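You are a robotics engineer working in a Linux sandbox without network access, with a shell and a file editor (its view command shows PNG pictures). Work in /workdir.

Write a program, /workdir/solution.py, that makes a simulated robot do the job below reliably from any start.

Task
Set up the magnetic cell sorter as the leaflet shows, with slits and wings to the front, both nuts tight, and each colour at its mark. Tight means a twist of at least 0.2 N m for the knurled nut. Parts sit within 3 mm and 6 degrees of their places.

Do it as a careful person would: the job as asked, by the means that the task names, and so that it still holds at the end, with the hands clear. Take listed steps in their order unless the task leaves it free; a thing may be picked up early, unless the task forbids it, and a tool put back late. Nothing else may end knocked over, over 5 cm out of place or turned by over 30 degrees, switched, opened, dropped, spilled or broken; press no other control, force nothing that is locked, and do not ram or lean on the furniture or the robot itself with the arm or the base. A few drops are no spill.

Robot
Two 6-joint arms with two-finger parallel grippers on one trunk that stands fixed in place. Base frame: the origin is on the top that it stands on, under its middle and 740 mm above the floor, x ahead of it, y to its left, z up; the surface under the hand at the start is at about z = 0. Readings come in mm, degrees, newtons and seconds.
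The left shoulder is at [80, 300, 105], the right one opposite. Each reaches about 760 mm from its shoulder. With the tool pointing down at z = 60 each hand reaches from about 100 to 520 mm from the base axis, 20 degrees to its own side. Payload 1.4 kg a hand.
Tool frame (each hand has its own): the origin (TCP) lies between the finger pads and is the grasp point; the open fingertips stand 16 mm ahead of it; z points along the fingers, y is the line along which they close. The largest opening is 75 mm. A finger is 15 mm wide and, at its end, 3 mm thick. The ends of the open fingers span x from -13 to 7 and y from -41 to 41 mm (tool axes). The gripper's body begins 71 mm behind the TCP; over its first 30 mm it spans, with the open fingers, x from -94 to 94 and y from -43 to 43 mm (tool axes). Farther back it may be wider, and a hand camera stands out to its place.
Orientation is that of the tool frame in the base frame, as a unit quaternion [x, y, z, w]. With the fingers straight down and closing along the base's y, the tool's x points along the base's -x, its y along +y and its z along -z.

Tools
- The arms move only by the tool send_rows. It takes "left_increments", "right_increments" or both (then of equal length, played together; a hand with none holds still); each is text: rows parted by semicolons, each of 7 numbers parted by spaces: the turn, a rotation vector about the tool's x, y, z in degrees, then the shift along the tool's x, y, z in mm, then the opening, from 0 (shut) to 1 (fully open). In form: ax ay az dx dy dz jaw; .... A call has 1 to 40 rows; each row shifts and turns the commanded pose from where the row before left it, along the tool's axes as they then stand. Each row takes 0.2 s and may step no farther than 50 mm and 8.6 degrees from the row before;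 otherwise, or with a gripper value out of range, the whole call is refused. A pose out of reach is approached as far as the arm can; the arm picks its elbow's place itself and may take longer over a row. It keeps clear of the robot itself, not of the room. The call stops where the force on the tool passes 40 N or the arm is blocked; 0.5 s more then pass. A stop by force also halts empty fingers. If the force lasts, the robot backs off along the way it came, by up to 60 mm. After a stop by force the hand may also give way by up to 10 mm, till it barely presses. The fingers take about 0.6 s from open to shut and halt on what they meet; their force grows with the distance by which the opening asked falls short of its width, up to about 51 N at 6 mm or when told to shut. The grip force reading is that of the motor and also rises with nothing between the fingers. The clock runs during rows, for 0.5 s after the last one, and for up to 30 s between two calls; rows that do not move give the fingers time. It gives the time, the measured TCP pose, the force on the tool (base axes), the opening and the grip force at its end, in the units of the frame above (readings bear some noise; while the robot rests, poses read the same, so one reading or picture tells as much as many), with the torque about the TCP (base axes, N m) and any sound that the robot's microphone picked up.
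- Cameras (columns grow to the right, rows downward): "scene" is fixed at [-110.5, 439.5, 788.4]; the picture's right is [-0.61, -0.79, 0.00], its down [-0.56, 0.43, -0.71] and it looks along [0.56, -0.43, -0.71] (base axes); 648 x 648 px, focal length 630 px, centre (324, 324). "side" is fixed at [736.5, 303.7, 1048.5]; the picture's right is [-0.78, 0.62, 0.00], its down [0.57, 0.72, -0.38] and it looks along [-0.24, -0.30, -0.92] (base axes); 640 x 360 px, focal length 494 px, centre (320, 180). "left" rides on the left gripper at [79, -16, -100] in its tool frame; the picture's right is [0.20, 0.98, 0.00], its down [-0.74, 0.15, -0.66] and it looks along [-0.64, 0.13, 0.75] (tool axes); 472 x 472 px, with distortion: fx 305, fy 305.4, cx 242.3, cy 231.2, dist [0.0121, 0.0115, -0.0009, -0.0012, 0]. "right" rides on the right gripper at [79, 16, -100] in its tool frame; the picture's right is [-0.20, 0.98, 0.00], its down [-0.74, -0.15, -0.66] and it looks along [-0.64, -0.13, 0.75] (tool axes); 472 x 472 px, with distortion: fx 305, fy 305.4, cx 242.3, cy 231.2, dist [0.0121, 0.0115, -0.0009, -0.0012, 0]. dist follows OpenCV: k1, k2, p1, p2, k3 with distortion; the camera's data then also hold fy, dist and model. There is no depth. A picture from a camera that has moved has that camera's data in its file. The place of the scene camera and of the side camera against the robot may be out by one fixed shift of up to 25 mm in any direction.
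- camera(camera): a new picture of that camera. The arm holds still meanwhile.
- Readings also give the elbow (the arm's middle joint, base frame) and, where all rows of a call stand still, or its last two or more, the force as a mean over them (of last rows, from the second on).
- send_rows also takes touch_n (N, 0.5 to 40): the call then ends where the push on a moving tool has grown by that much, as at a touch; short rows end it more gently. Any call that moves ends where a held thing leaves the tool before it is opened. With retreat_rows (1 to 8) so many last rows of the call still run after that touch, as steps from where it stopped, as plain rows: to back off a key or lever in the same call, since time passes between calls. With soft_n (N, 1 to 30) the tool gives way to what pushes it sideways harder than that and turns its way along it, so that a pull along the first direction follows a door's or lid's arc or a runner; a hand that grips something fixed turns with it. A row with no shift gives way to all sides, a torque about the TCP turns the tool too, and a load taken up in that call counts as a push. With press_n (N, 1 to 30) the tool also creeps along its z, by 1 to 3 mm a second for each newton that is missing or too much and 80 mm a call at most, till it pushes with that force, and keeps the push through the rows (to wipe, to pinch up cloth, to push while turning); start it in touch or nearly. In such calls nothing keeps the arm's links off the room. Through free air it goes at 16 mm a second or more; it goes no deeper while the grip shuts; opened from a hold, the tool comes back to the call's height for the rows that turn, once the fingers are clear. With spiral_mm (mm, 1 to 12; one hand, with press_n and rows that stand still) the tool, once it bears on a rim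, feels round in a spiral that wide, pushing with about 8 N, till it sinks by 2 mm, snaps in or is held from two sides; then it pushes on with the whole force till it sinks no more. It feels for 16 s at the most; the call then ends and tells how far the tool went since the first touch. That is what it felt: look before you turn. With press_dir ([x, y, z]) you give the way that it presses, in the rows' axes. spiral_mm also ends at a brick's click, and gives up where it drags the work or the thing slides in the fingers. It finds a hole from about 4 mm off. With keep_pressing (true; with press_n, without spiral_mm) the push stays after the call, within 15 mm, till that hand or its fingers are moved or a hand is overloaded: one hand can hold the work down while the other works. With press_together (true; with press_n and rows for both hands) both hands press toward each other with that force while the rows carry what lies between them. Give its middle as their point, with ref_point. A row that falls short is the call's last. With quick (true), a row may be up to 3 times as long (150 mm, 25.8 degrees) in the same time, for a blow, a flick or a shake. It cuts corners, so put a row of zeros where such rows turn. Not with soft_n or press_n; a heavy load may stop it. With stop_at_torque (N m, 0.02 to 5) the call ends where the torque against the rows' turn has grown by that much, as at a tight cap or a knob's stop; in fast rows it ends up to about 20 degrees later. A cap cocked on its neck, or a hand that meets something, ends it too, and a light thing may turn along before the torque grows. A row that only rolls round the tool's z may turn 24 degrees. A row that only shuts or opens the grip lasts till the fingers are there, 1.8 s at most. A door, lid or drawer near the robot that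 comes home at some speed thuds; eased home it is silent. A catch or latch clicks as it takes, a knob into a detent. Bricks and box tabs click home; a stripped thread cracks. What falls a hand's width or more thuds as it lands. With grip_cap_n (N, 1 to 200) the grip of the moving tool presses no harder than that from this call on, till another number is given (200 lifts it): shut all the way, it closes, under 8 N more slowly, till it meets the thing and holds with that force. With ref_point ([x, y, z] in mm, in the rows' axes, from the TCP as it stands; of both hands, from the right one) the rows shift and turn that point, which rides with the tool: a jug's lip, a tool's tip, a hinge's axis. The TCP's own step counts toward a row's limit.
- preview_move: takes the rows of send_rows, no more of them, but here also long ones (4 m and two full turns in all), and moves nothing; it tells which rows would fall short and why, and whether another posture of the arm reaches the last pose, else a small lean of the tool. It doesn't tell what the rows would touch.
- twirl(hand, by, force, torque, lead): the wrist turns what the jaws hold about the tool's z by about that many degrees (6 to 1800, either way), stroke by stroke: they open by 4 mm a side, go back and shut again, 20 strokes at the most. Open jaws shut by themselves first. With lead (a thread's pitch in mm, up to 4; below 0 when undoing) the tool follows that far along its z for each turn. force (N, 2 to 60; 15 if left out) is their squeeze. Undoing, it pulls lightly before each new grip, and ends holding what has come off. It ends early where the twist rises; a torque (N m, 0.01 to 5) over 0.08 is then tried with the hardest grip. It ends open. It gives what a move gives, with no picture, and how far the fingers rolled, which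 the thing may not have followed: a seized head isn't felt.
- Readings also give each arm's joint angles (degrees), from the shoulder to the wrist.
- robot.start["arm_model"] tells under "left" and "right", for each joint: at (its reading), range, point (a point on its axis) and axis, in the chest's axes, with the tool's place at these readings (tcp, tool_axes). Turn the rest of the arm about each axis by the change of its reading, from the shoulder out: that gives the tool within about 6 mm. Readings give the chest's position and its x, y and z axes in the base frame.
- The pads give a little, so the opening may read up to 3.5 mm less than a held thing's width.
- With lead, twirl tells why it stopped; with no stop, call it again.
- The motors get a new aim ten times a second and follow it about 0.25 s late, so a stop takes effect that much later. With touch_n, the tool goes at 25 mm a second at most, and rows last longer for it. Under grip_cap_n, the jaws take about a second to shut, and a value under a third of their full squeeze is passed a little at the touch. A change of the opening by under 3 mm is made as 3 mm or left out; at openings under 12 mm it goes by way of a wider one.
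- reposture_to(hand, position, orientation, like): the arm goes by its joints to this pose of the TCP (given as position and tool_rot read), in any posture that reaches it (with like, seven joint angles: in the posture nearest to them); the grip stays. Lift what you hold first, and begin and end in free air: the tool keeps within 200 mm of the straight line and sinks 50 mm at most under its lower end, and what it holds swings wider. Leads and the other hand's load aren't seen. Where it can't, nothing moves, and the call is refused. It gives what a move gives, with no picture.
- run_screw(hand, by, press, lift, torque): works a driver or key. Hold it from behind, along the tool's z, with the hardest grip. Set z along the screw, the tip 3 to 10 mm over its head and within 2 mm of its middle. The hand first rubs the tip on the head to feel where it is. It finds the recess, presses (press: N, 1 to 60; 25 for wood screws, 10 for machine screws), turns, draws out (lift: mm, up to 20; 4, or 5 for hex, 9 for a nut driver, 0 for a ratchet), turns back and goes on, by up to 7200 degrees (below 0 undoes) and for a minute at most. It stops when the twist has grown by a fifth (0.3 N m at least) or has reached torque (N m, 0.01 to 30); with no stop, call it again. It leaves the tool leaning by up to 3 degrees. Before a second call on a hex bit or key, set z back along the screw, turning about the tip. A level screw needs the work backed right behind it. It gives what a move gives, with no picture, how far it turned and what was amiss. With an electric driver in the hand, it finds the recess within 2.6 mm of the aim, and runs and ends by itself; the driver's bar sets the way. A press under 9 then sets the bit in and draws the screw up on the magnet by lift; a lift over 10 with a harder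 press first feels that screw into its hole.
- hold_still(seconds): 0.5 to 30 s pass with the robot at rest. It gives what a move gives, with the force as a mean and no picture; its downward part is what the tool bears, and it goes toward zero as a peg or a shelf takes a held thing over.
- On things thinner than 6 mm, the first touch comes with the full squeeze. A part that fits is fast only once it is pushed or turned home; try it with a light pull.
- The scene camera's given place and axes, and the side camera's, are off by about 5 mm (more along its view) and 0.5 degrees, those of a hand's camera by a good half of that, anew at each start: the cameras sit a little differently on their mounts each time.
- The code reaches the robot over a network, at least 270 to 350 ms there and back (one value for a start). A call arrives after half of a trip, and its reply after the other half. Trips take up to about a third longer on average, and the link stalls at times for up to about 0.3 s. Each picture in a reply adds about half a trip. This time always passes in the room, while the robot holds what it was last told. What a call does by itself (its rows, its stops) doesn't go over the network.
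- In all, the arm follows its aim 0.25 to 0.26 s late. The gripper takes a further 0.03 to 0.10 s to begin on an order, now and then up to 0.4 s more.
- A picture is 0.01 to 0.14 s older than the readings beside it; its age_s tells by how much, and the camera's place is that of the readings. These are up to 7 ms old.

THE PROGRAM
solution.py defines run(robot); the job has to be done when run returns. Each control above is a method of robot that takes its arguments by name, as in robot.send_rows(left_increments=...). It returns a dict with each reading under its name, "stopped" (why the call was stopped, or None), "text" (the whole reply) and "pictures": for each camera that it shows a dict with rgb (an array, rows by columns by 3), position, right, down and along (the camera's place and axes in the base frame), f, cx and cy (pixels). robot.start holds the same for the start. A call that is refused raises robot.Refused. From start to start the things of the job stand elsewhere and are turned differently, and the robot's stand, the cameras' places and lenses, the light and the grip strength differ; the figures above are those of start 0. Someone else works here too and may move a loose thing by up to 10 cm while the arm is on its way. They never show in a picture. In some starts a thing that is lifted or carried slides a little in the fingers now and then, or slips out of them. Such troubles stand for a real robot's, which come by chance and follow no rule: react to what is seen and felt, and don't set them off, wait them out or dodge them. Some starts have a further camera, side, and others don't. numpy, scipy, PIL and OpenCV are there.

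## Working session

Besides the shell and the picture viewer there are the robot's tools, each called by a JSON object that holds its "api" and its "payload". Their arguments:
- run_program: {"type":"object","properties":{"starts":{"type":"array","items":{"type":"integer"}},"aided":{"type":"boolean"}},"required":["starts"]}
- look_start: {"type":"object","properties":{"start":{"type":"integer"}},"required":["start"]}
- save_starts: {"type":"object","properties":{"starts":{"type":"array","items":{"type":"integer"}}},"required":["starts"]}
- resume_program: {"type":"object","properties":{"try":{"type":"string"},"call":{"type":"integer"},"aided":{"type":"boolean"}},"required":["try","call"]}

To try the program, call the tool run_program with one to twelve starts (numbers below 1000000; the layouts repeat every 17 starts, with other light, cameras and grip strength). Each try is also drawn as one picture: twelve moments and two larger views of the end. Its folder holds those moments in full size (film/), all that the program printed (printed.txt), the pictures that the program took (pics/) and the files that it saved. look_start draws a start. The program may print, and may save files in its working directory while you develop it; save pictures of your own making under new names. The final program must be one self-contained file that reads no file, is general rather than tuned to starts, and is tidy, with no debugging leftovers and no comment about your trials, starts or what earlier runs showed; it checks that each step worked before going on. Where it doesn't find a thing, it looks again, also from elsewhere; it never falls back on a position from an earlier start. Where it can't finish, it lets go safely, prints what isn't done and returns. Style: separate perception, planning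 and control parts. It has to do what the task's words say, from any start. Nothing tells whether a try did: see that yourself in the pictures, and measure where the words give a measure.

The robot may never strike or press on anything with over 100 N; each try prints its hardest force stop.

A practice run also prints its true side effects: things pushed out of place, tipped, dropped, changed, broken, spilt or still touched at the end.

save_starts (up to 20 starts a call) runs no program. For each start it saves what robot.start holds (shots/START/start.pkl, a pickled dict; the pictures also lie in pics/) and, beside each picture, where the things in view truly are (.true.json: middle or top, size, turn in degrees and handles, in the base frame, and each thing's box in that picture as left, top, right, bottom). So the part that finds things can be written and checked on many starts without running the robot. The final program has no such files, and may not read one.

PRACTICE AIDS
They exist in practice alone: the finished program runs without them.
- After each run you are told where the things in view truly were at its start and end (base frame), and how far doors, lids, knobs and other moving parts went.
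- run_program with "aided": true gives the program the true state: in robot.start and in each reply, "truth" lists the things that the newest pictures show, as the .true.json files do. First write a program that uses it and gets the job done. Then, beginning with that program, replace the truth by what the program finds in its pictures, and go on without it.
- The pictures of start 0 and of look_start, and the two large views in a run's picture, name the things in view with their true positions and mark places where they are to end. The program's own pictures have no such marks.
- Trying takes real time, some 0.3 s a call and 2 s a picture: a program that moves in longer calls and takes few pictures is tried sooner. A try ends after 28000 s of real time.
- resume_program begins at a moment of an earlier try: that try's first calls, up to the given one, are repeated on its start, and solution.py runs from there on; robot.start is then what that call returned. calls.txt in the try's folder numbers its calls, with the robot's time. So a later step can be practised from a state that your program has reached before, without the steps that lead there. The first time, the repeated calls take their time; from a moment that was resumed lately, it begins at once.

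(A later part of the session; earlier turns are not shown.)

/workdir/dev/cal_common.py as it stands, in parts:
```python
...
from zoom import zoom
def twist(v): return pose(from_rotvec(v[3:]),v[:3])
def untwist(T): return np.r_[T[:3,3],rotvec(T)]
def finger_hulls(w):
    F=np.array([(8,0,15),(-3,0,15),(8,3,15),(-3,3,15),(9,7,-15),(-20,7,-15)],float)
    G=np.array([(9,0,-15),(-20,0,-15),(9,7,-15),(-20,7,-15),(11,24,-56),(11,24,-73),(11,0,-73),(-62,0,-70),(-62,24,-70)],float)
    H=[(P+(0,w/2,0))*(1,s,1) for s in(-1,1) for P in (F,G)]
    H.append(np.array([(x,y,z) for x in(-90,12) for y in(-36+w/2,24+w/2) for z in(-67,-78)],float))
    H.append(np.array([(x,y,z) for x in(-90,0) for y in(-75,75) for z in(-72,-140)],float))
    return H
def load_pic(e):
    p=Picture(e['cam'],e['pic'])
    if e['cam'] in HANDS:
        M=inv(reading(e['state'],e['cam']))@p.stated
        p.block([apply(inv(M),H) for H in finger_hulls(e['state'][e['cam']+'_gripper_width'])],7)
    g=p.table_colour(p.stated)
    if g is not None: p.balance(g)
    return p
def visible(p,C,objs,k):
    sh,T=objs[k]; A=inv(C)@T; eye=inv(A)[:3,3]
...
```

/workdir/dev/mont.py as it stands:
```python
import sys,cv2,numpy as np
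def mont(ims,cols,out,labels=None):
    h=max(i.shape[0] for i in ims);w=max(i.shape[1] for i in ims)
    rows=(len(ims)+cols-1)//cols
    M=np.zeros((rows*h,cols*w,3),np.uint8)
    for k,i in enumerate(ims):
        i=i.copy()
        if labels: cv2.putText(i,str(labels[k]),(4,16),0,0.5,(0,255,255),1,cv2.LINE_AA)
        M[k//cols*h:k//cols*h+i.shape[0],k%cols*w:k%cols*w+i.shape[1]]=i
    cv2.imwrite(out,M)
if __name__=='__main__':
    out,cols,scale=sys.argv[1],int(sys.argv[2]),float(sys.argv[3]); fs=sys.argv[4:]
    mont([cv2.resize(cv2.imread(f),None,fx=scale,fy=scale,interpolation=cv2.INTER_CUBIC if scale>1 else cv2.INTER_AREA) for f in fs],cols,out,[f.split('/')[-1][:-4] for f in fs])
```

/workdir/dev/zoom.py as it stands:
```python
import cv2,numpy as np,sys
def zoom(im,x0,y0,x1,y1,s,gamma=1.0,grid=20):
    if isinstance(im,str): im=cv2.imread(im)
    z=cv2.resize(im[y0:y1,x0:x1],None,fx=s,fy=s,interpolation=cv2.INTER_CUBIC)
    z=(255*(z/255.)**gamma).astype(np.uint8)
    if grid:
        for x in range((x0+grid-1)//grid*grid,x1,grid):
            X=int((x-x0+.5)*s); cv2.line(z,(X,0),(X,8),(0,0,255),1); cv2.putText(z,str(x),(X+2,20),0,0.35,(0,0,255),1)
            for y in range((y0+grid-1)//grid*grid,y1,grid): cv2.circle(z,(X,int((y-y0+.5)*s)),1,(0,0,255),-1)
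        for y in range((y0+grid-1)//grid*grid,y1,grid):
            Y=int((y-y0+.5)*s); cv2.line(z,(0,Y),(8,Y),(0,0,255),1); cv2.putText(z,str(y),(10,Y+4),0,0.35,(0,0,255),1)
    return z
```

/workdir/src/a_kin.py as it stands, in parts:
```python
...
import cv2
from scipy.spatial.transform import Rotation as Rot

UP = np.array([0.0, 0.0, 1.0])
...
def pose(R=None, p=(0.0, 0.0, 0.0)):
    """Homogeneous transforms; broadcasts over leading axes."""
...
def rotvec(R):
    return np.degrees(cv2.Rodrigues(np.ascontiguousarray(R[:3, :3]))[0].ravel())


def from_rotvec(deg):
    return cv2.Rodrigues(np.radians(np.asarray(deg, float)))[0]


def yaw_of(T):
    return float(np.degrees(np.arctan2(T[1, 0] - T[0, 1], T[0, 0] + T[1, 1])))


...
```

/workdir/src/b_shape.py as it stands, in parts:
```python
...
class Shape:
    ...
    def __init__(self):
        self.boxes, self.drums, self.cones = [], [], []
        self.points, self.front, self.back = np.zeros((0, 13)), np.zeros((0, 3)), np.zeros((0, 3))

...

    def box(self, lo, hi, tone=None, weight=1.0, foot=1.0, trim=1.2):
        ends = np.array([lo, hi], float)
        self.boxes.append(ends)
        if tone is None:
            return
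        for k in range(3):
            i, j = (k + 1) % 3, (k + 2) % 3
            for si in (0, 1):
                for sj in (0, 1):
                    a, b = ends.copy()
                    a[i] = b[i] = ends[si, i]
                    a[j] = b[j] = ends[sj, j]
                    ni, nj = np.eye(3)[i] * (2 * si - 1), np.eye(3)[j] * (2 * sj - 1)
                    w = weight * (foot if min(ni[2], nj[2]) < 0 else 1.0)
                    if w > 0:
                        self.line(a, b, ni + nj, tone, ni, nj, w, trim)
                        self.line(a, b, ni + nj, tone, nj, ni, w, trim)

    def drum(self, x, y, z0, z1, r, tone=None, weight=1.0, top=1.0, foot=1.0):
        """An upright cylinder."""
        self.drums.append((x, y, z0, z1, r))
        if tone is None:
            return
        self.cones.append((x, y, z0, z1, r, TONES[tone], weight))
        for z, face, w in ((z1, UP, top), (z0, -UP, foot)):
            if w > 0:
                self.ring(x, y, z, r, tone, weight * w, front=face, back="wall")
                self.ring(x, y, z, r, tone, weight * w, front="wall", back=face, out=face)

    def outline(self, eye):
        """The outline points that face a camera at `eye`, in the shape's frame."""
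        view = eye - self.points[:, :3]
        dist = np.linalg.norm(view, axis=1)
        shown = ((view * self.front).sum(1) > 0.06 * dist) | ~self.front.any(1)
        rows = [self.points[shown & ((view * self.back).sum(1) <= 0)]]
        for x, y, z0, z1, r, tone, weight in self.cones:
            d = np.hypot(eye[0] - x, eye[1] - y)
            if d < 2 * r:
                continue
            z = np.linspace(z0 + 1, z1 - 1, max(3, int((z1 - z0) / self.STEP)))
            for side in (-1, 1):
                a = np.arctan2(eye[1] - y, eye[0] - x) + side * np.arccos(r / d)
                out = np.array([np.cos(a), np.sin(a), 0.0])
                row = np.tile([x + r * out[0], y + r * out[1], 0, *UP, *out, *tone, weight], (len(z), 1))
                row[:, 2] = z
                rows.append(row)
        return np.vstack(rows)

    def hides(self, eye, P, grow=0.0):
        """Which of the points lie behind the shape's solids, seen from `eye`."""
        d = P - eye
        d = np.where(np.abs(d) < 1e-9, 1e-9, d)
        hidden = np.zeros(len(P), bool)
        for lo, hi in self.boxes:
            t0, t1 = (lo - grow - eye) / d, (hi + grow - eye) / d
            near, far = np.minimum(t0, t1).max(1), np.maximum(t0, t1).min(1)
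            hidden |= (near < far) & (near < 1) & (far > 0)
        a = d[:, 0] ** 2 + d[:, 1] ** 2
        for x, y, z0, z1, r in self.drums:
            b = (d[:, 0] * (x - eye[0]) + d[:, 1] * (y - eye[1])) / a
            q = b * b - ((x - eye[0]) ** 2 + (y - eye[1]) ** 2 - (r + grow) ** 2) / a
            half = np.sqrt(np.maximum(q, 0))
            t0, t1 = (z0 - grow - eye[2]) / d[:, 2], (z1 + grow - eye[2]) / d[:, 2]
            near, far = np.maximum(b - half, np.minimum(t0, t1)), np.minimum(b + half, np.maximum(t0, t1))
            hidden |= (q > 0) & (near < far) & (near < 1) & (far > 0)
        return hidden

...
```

View /workdir/v/a.png

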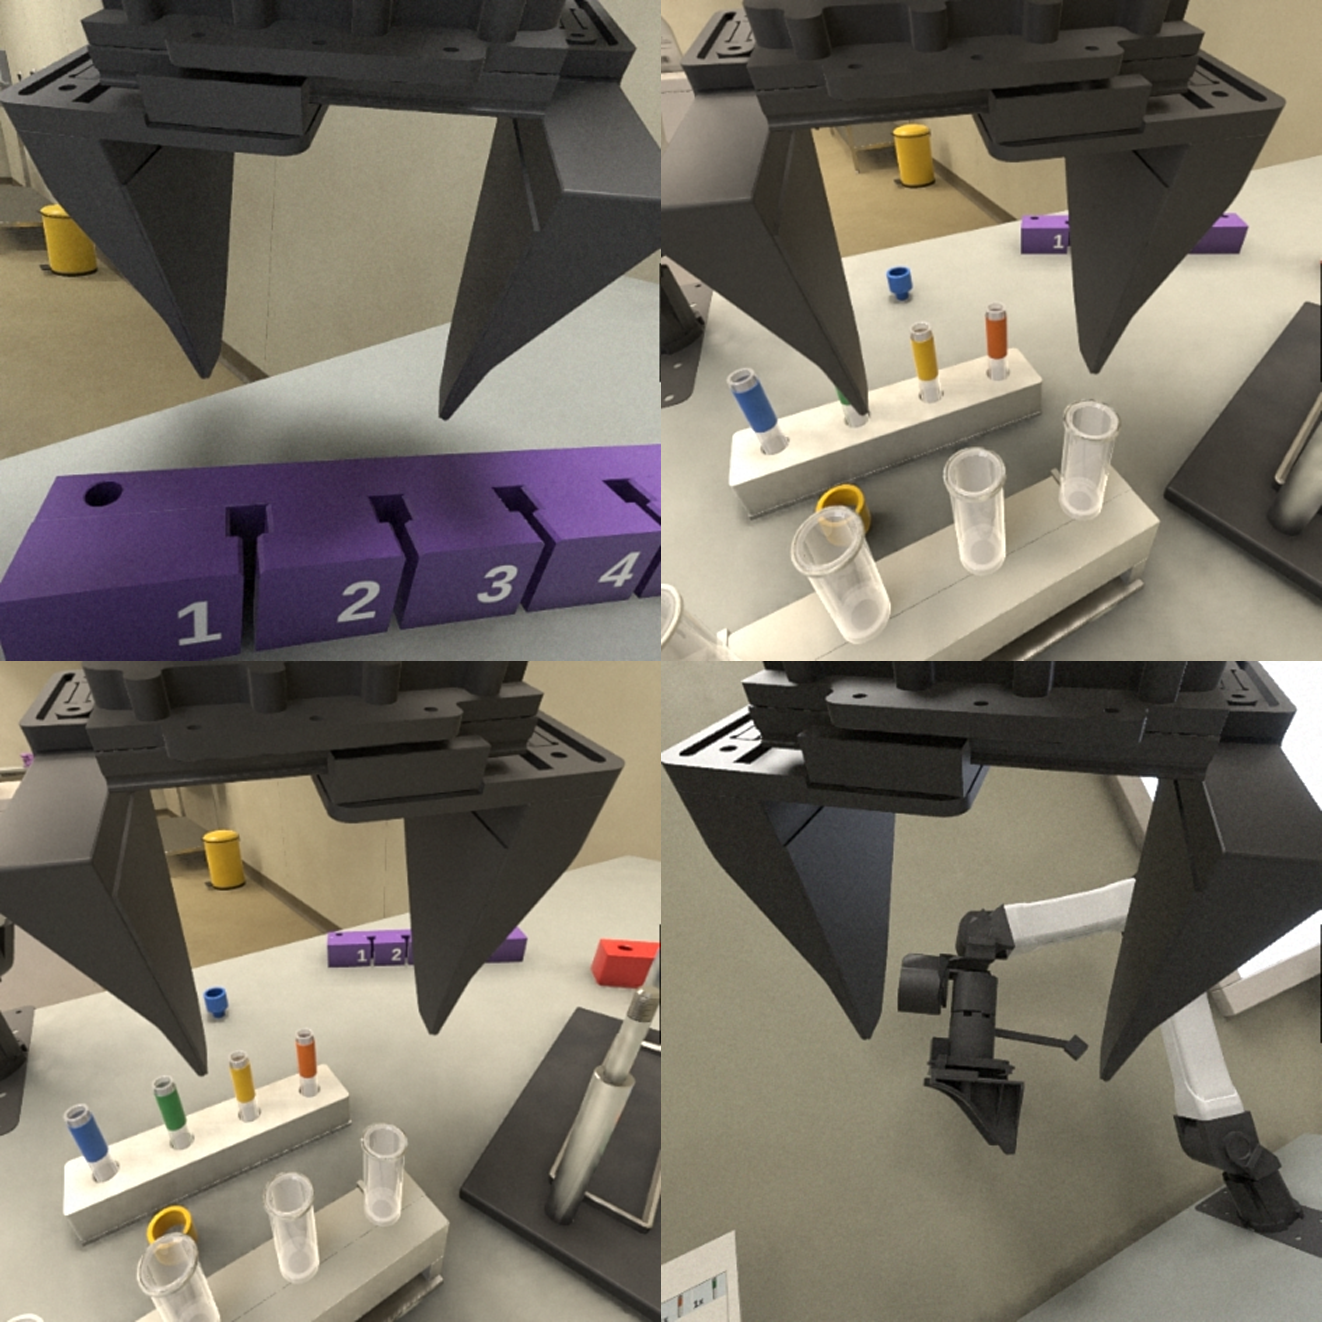

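```bash
cd /workdir; OMP_NUM_THREADS=1 python3 dev/err2.py 2>&1 | grep -A5 'c+g+dir+q' | cut -c1-130 | head -24; python3 - <<'E'
import cv2,glob,sys,pickle
sys.path.insert(0,'/workdir/dev')
from mont import mont
ims=[]
for s in [0,1,2,3,4,5,6,8,9,10,13,7]:
    L=pickle.load(open(f'/workdir/runs/007_start{s}/log.pkl','rb'))['log']
    e=[e for e in L if e['cam']=='right'][0]
    ims.append(e['pic']['rgb'][:260,:,::-1])
mont(ims,3,'/workdir/v/a.png')
print({k:v for k,v in e['pic'].items() if k!='rgb'});print(e['state']['right_tool_rot'],e['state']['right_position'])
E
```

```text
left c+g+dir+q rms [0.26 0.3  0.24 0.07 0.09 0.07]
    mount [-0.52 -1.    5.52  0.3   0.18  0.15] base [ 1.4  -0.83 -2.38  0.18 -0.7  -0.09]
     c [-0.26  0.91 -1.66  0.9   0.41  0.87]
     g [-0.   -0.04  0.25  0.59  0.74 -0.04]
     dir [-0.15 -0.05 -0.01 -0.02 -0.04 -0.05]
     q [ 0.1   0.65  0.1   0.4   0.03 -0.01]
--
right c+g+dir+q rms [0.3  0.27 0.36 0.07 0.08 0.06]
    mount [ 1.36  0.79 -0.04  0.07 -0.07 -0.2 ] base [-3.96 -1.34 -1.17 -0.14 -0.6  -0.3 ]
     c [ 0.36  0.41 -1.57 -1.58 -0.69 -3.52]
     g [-0.   -0.01  0.29  0.38 -0.12 -0.16]
     dir [-0.11 -0.02 -0.01 -0.02 -0.05 -0.03]
     q [-0.09  0.52  0.04  0.26 -0.53 -0.03]
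--
left c+g+dir+q rms [0.32 0.37 0.39 0.09 0.1  0.07]
    mount [-0.64 -0.17  1.14  0.09  0.05  0.09] base [-1.25  1.99 -1.45  0.16 -0.91  0.15]
     c [ 0.41  0.91 -2.61 -0.6  -0.06 -0.82]
     g [ 0.   -0.03  0.43  0.52  0.85 -0.16]
     dir [-0.13 -0.06 -0.02 -0.02 -0.01 -0.01]
     q [ 0.    0.74  0.04  0.61 -0.03 -0.02]
--
right c+g+dir+q rms [0.25 0.31 0.74 0.09 0.1  0.08]
    mount [-1.04 -0.68 -5.16  0.37  0.2   0.25] base [ 5.47 -0.37 -4.25 -0.13 -1.2   0.22]
     c [-0.42  1.79 -1.1   1.65  0.3   0.73]
{'position': array([ 161.1, -158.4,  402.8]), 'right': array([ 0.9342, -0.1257,  0.3338]), 'down': array([-0.1502, -0.9875,  0.0486]), 'along': array([ 0.3235, -0.0956, -0.9413]), 'f': 305.0, 'cx': 242.3, 'cy': 231.2, 'fy': 305.4, 'dist': array([ 0.0121,  0.0115, -0.0009, -0.0012,  0.    ]), 'model': 'radial', 'age_s': 0.027}
[0.593, 0.721, 0.355, -0.054] [202.8, -165.9, 283.5]
```

View /workdir/v/a.png

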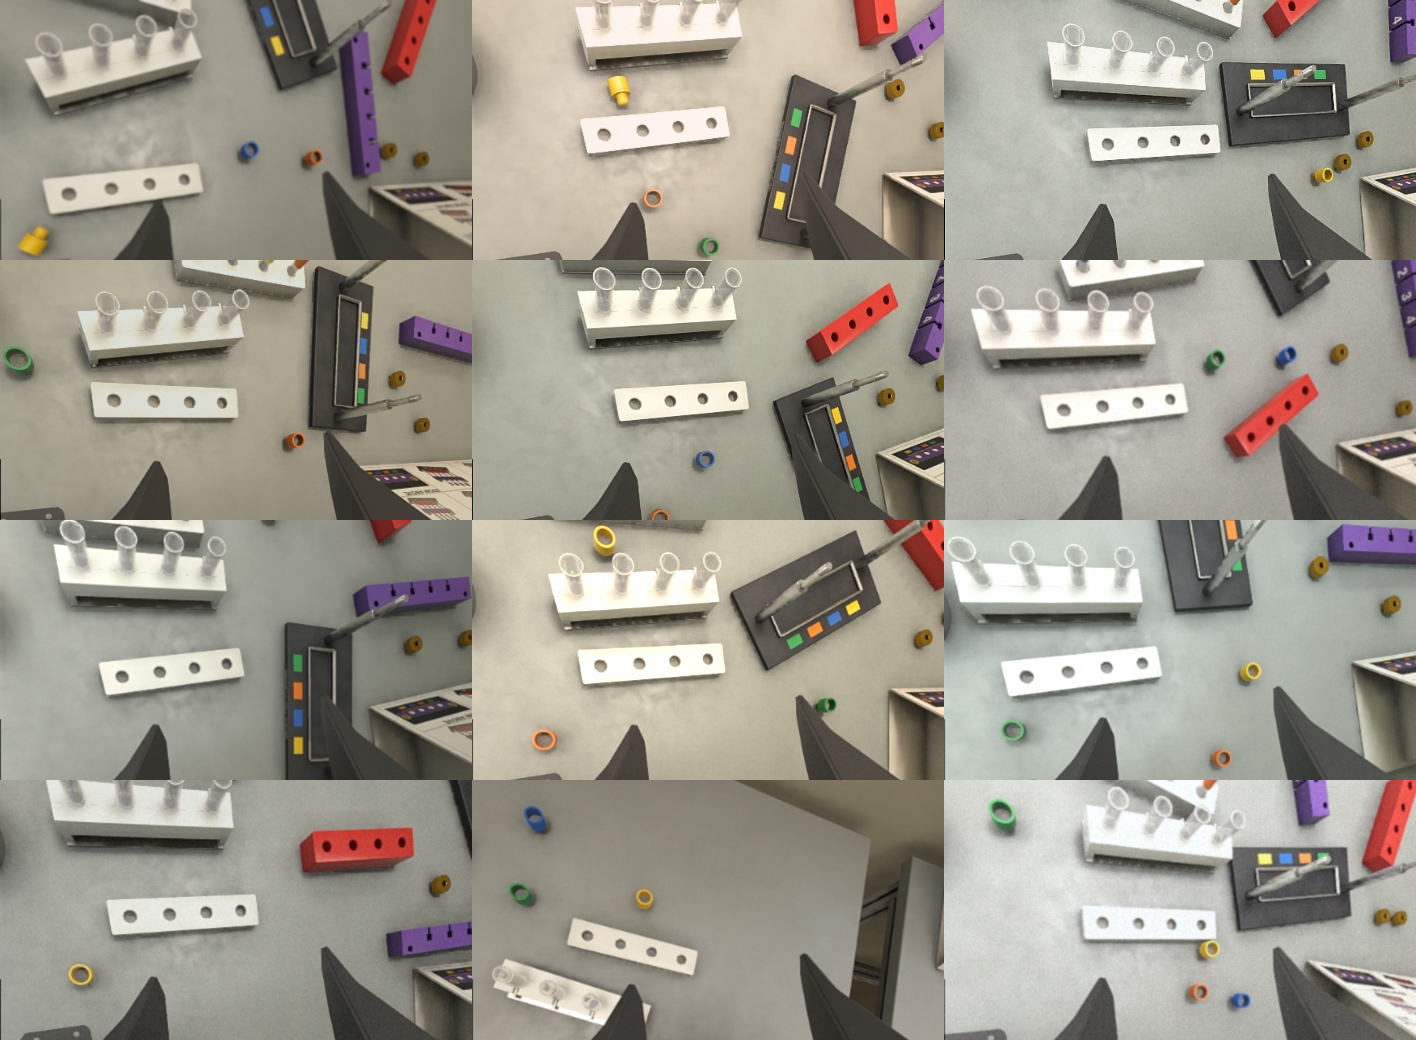

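```bash
cd /workdir; python3 - <<'E'
import re
s=open('src/a_kin.py').read()
s=s.replace("from scipy.spatial.transform import Rotation as Rot\n","from scipy.spatial import ConvexHull\nfrom scipy.spatial.transform import Rotation as Rot\n")
s=s.replace('''def yaw_of(T):''','''def twist(v):
    return pose(from_rotvec(v[3:]), v[:3])


def untwist(T):
    return np.concatenate([T[:3, 3], rotvec(T)])


def adjoint(T):
    """Carries a small motion (mm, degrees) from the frame T to the frame that T is given in."""
    A = np.zeros((6, 6))
    A[:3, :3] = A[3:, 3:] = T[:3, :3]
    x, y, z = np.radians(T[:3, 3])
    A[:3, 3:] = np.array([[0, -z, y], [z, 0, -x], [-y, x, 0]]) @ T[:3, :3]
    return A


def yaw_of(T):''')
open('src/a_kin.py','w').write(s)
s=open('src/b_shape.py').read()
s=s.replace('''        self.boxes, self.drums, self.cones = [], [], []
''','''        self.hulls, self.drums, self.cones = [], [], []
        self.corners = np.zeros((0, 3))
''')
s=s.replace('''    def box(self, lo, hi, tone=None, weight=1.0, foot=1.0, trim=1.2):
        ends = np.array([lo, hi], float)
        self.boxes.append(ends)
''','''    def hull(self, corners):
        """A convex solid."""
        self.hulls.append(np.unique(ConvexHull(corners).equations.round(4), axis=0))
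        self.corners = np.vstack([self.corners, corners])

    def box(self, lo, hi, tone=None, weight=1.0, foot=1.0, trim=1.2):
        ends = np.array([lo, hi], float)
        self.hull([(x, y, z) for x in ends[:, 0] for y in ends[:, 1] for z in ends[:, 2]])
''')
s=s.replace('''        self.drums.append((x, y, z0, z1, r))
''','''        self.drums.append((x, y, z0, z1, r))
        self.corners = np.vstack([self.corners, [(x + i * r, y + j * r, z) for i in (-1, 1) for j in (-1, 1)
                                                 for z in (z0, z1)]])
''')
s=s.replace('''        for lo, hi in self.boxes:
            t0, t1 = (lo - grow - eye) / d, (hi + grow - eye) / d
            near, far = np.minimum(t0, t1).max(1), np.maximum(t0, t1).min(1)
            hidden |= (near < far) & (near < 1) & (far > 0)
''','''        for planes in self.hulls:
            rate = d @ planes[:, :3].T
            t = (grow - planes[:, 3] - planes[:, :3] @ eye) / np.where(np.abs(rate) < 1e-9, 1e-9, rate)
            hidden |= np.where(rate <= -1e-9, t, 0).max(1) < np.where(rate > -1e-9, t, 1).min(1).clip(max=1)
''')
s=s.replace('''        for lo, hi in self.boxes:
            q = np.maximum(lo - P, P - hi)
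            best = np.minimum(best, np.sqrt((np.maximum(q, 0) ** 2).sum(-1)) + np.minimum(q.max(-1), 0))
''','''        for planes in self.hulls:
            best = np.minimum(best, (P @ planes[:, :3].T + planes[:, 3]).max(-1))
''')
s=s.replace('''    def outline(self, eye):''','''    def ball(self):
        """Middle and radius of a sphere round the solids."""
        middle = (self.corners.min(0) + self.corners.max(0)) / 2
        return middle, np.linalg.norm(self.corners - middle, axis=1).max()

    def outline(self, eye):''')
open('src/b_shape.py','w').write(s)
E
cat > dev/tri.py <<'E'
# helper: list calibrated views and zoom crops with pixel grid
exec(open('/workdir/dev/cal_common.py').read())
L=pickle.load(open('/workdir/runs/003_start3/log.pkl','rb')) if os.path.exists('/workdir/runs/003_start3/log.pkl') else None
print(os.listdir('/workdir/runs/003_start3'))
E
python3 dev/tri.py; python3 - <<'E'
import cv2,sys
sys.path.insert(0,'/workdir/dev')
from mont import mont
ims=[cv2.resize(cv2.imread(f'/workdir/runs/003_start3/pics/{n}_left.png')[::-1,::-1][172:],None,fx=2.2,fy=2.2,interpolation=cv2.INTER_CUBIC) for n in ('011','014')]
mont(ims,1,'/workdir/v/a.png')
E
```

```text
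['film', 'calls.txt', 'solution.py', 'printed.txt', 'pics', 'log.pkl', 'film.png']
```

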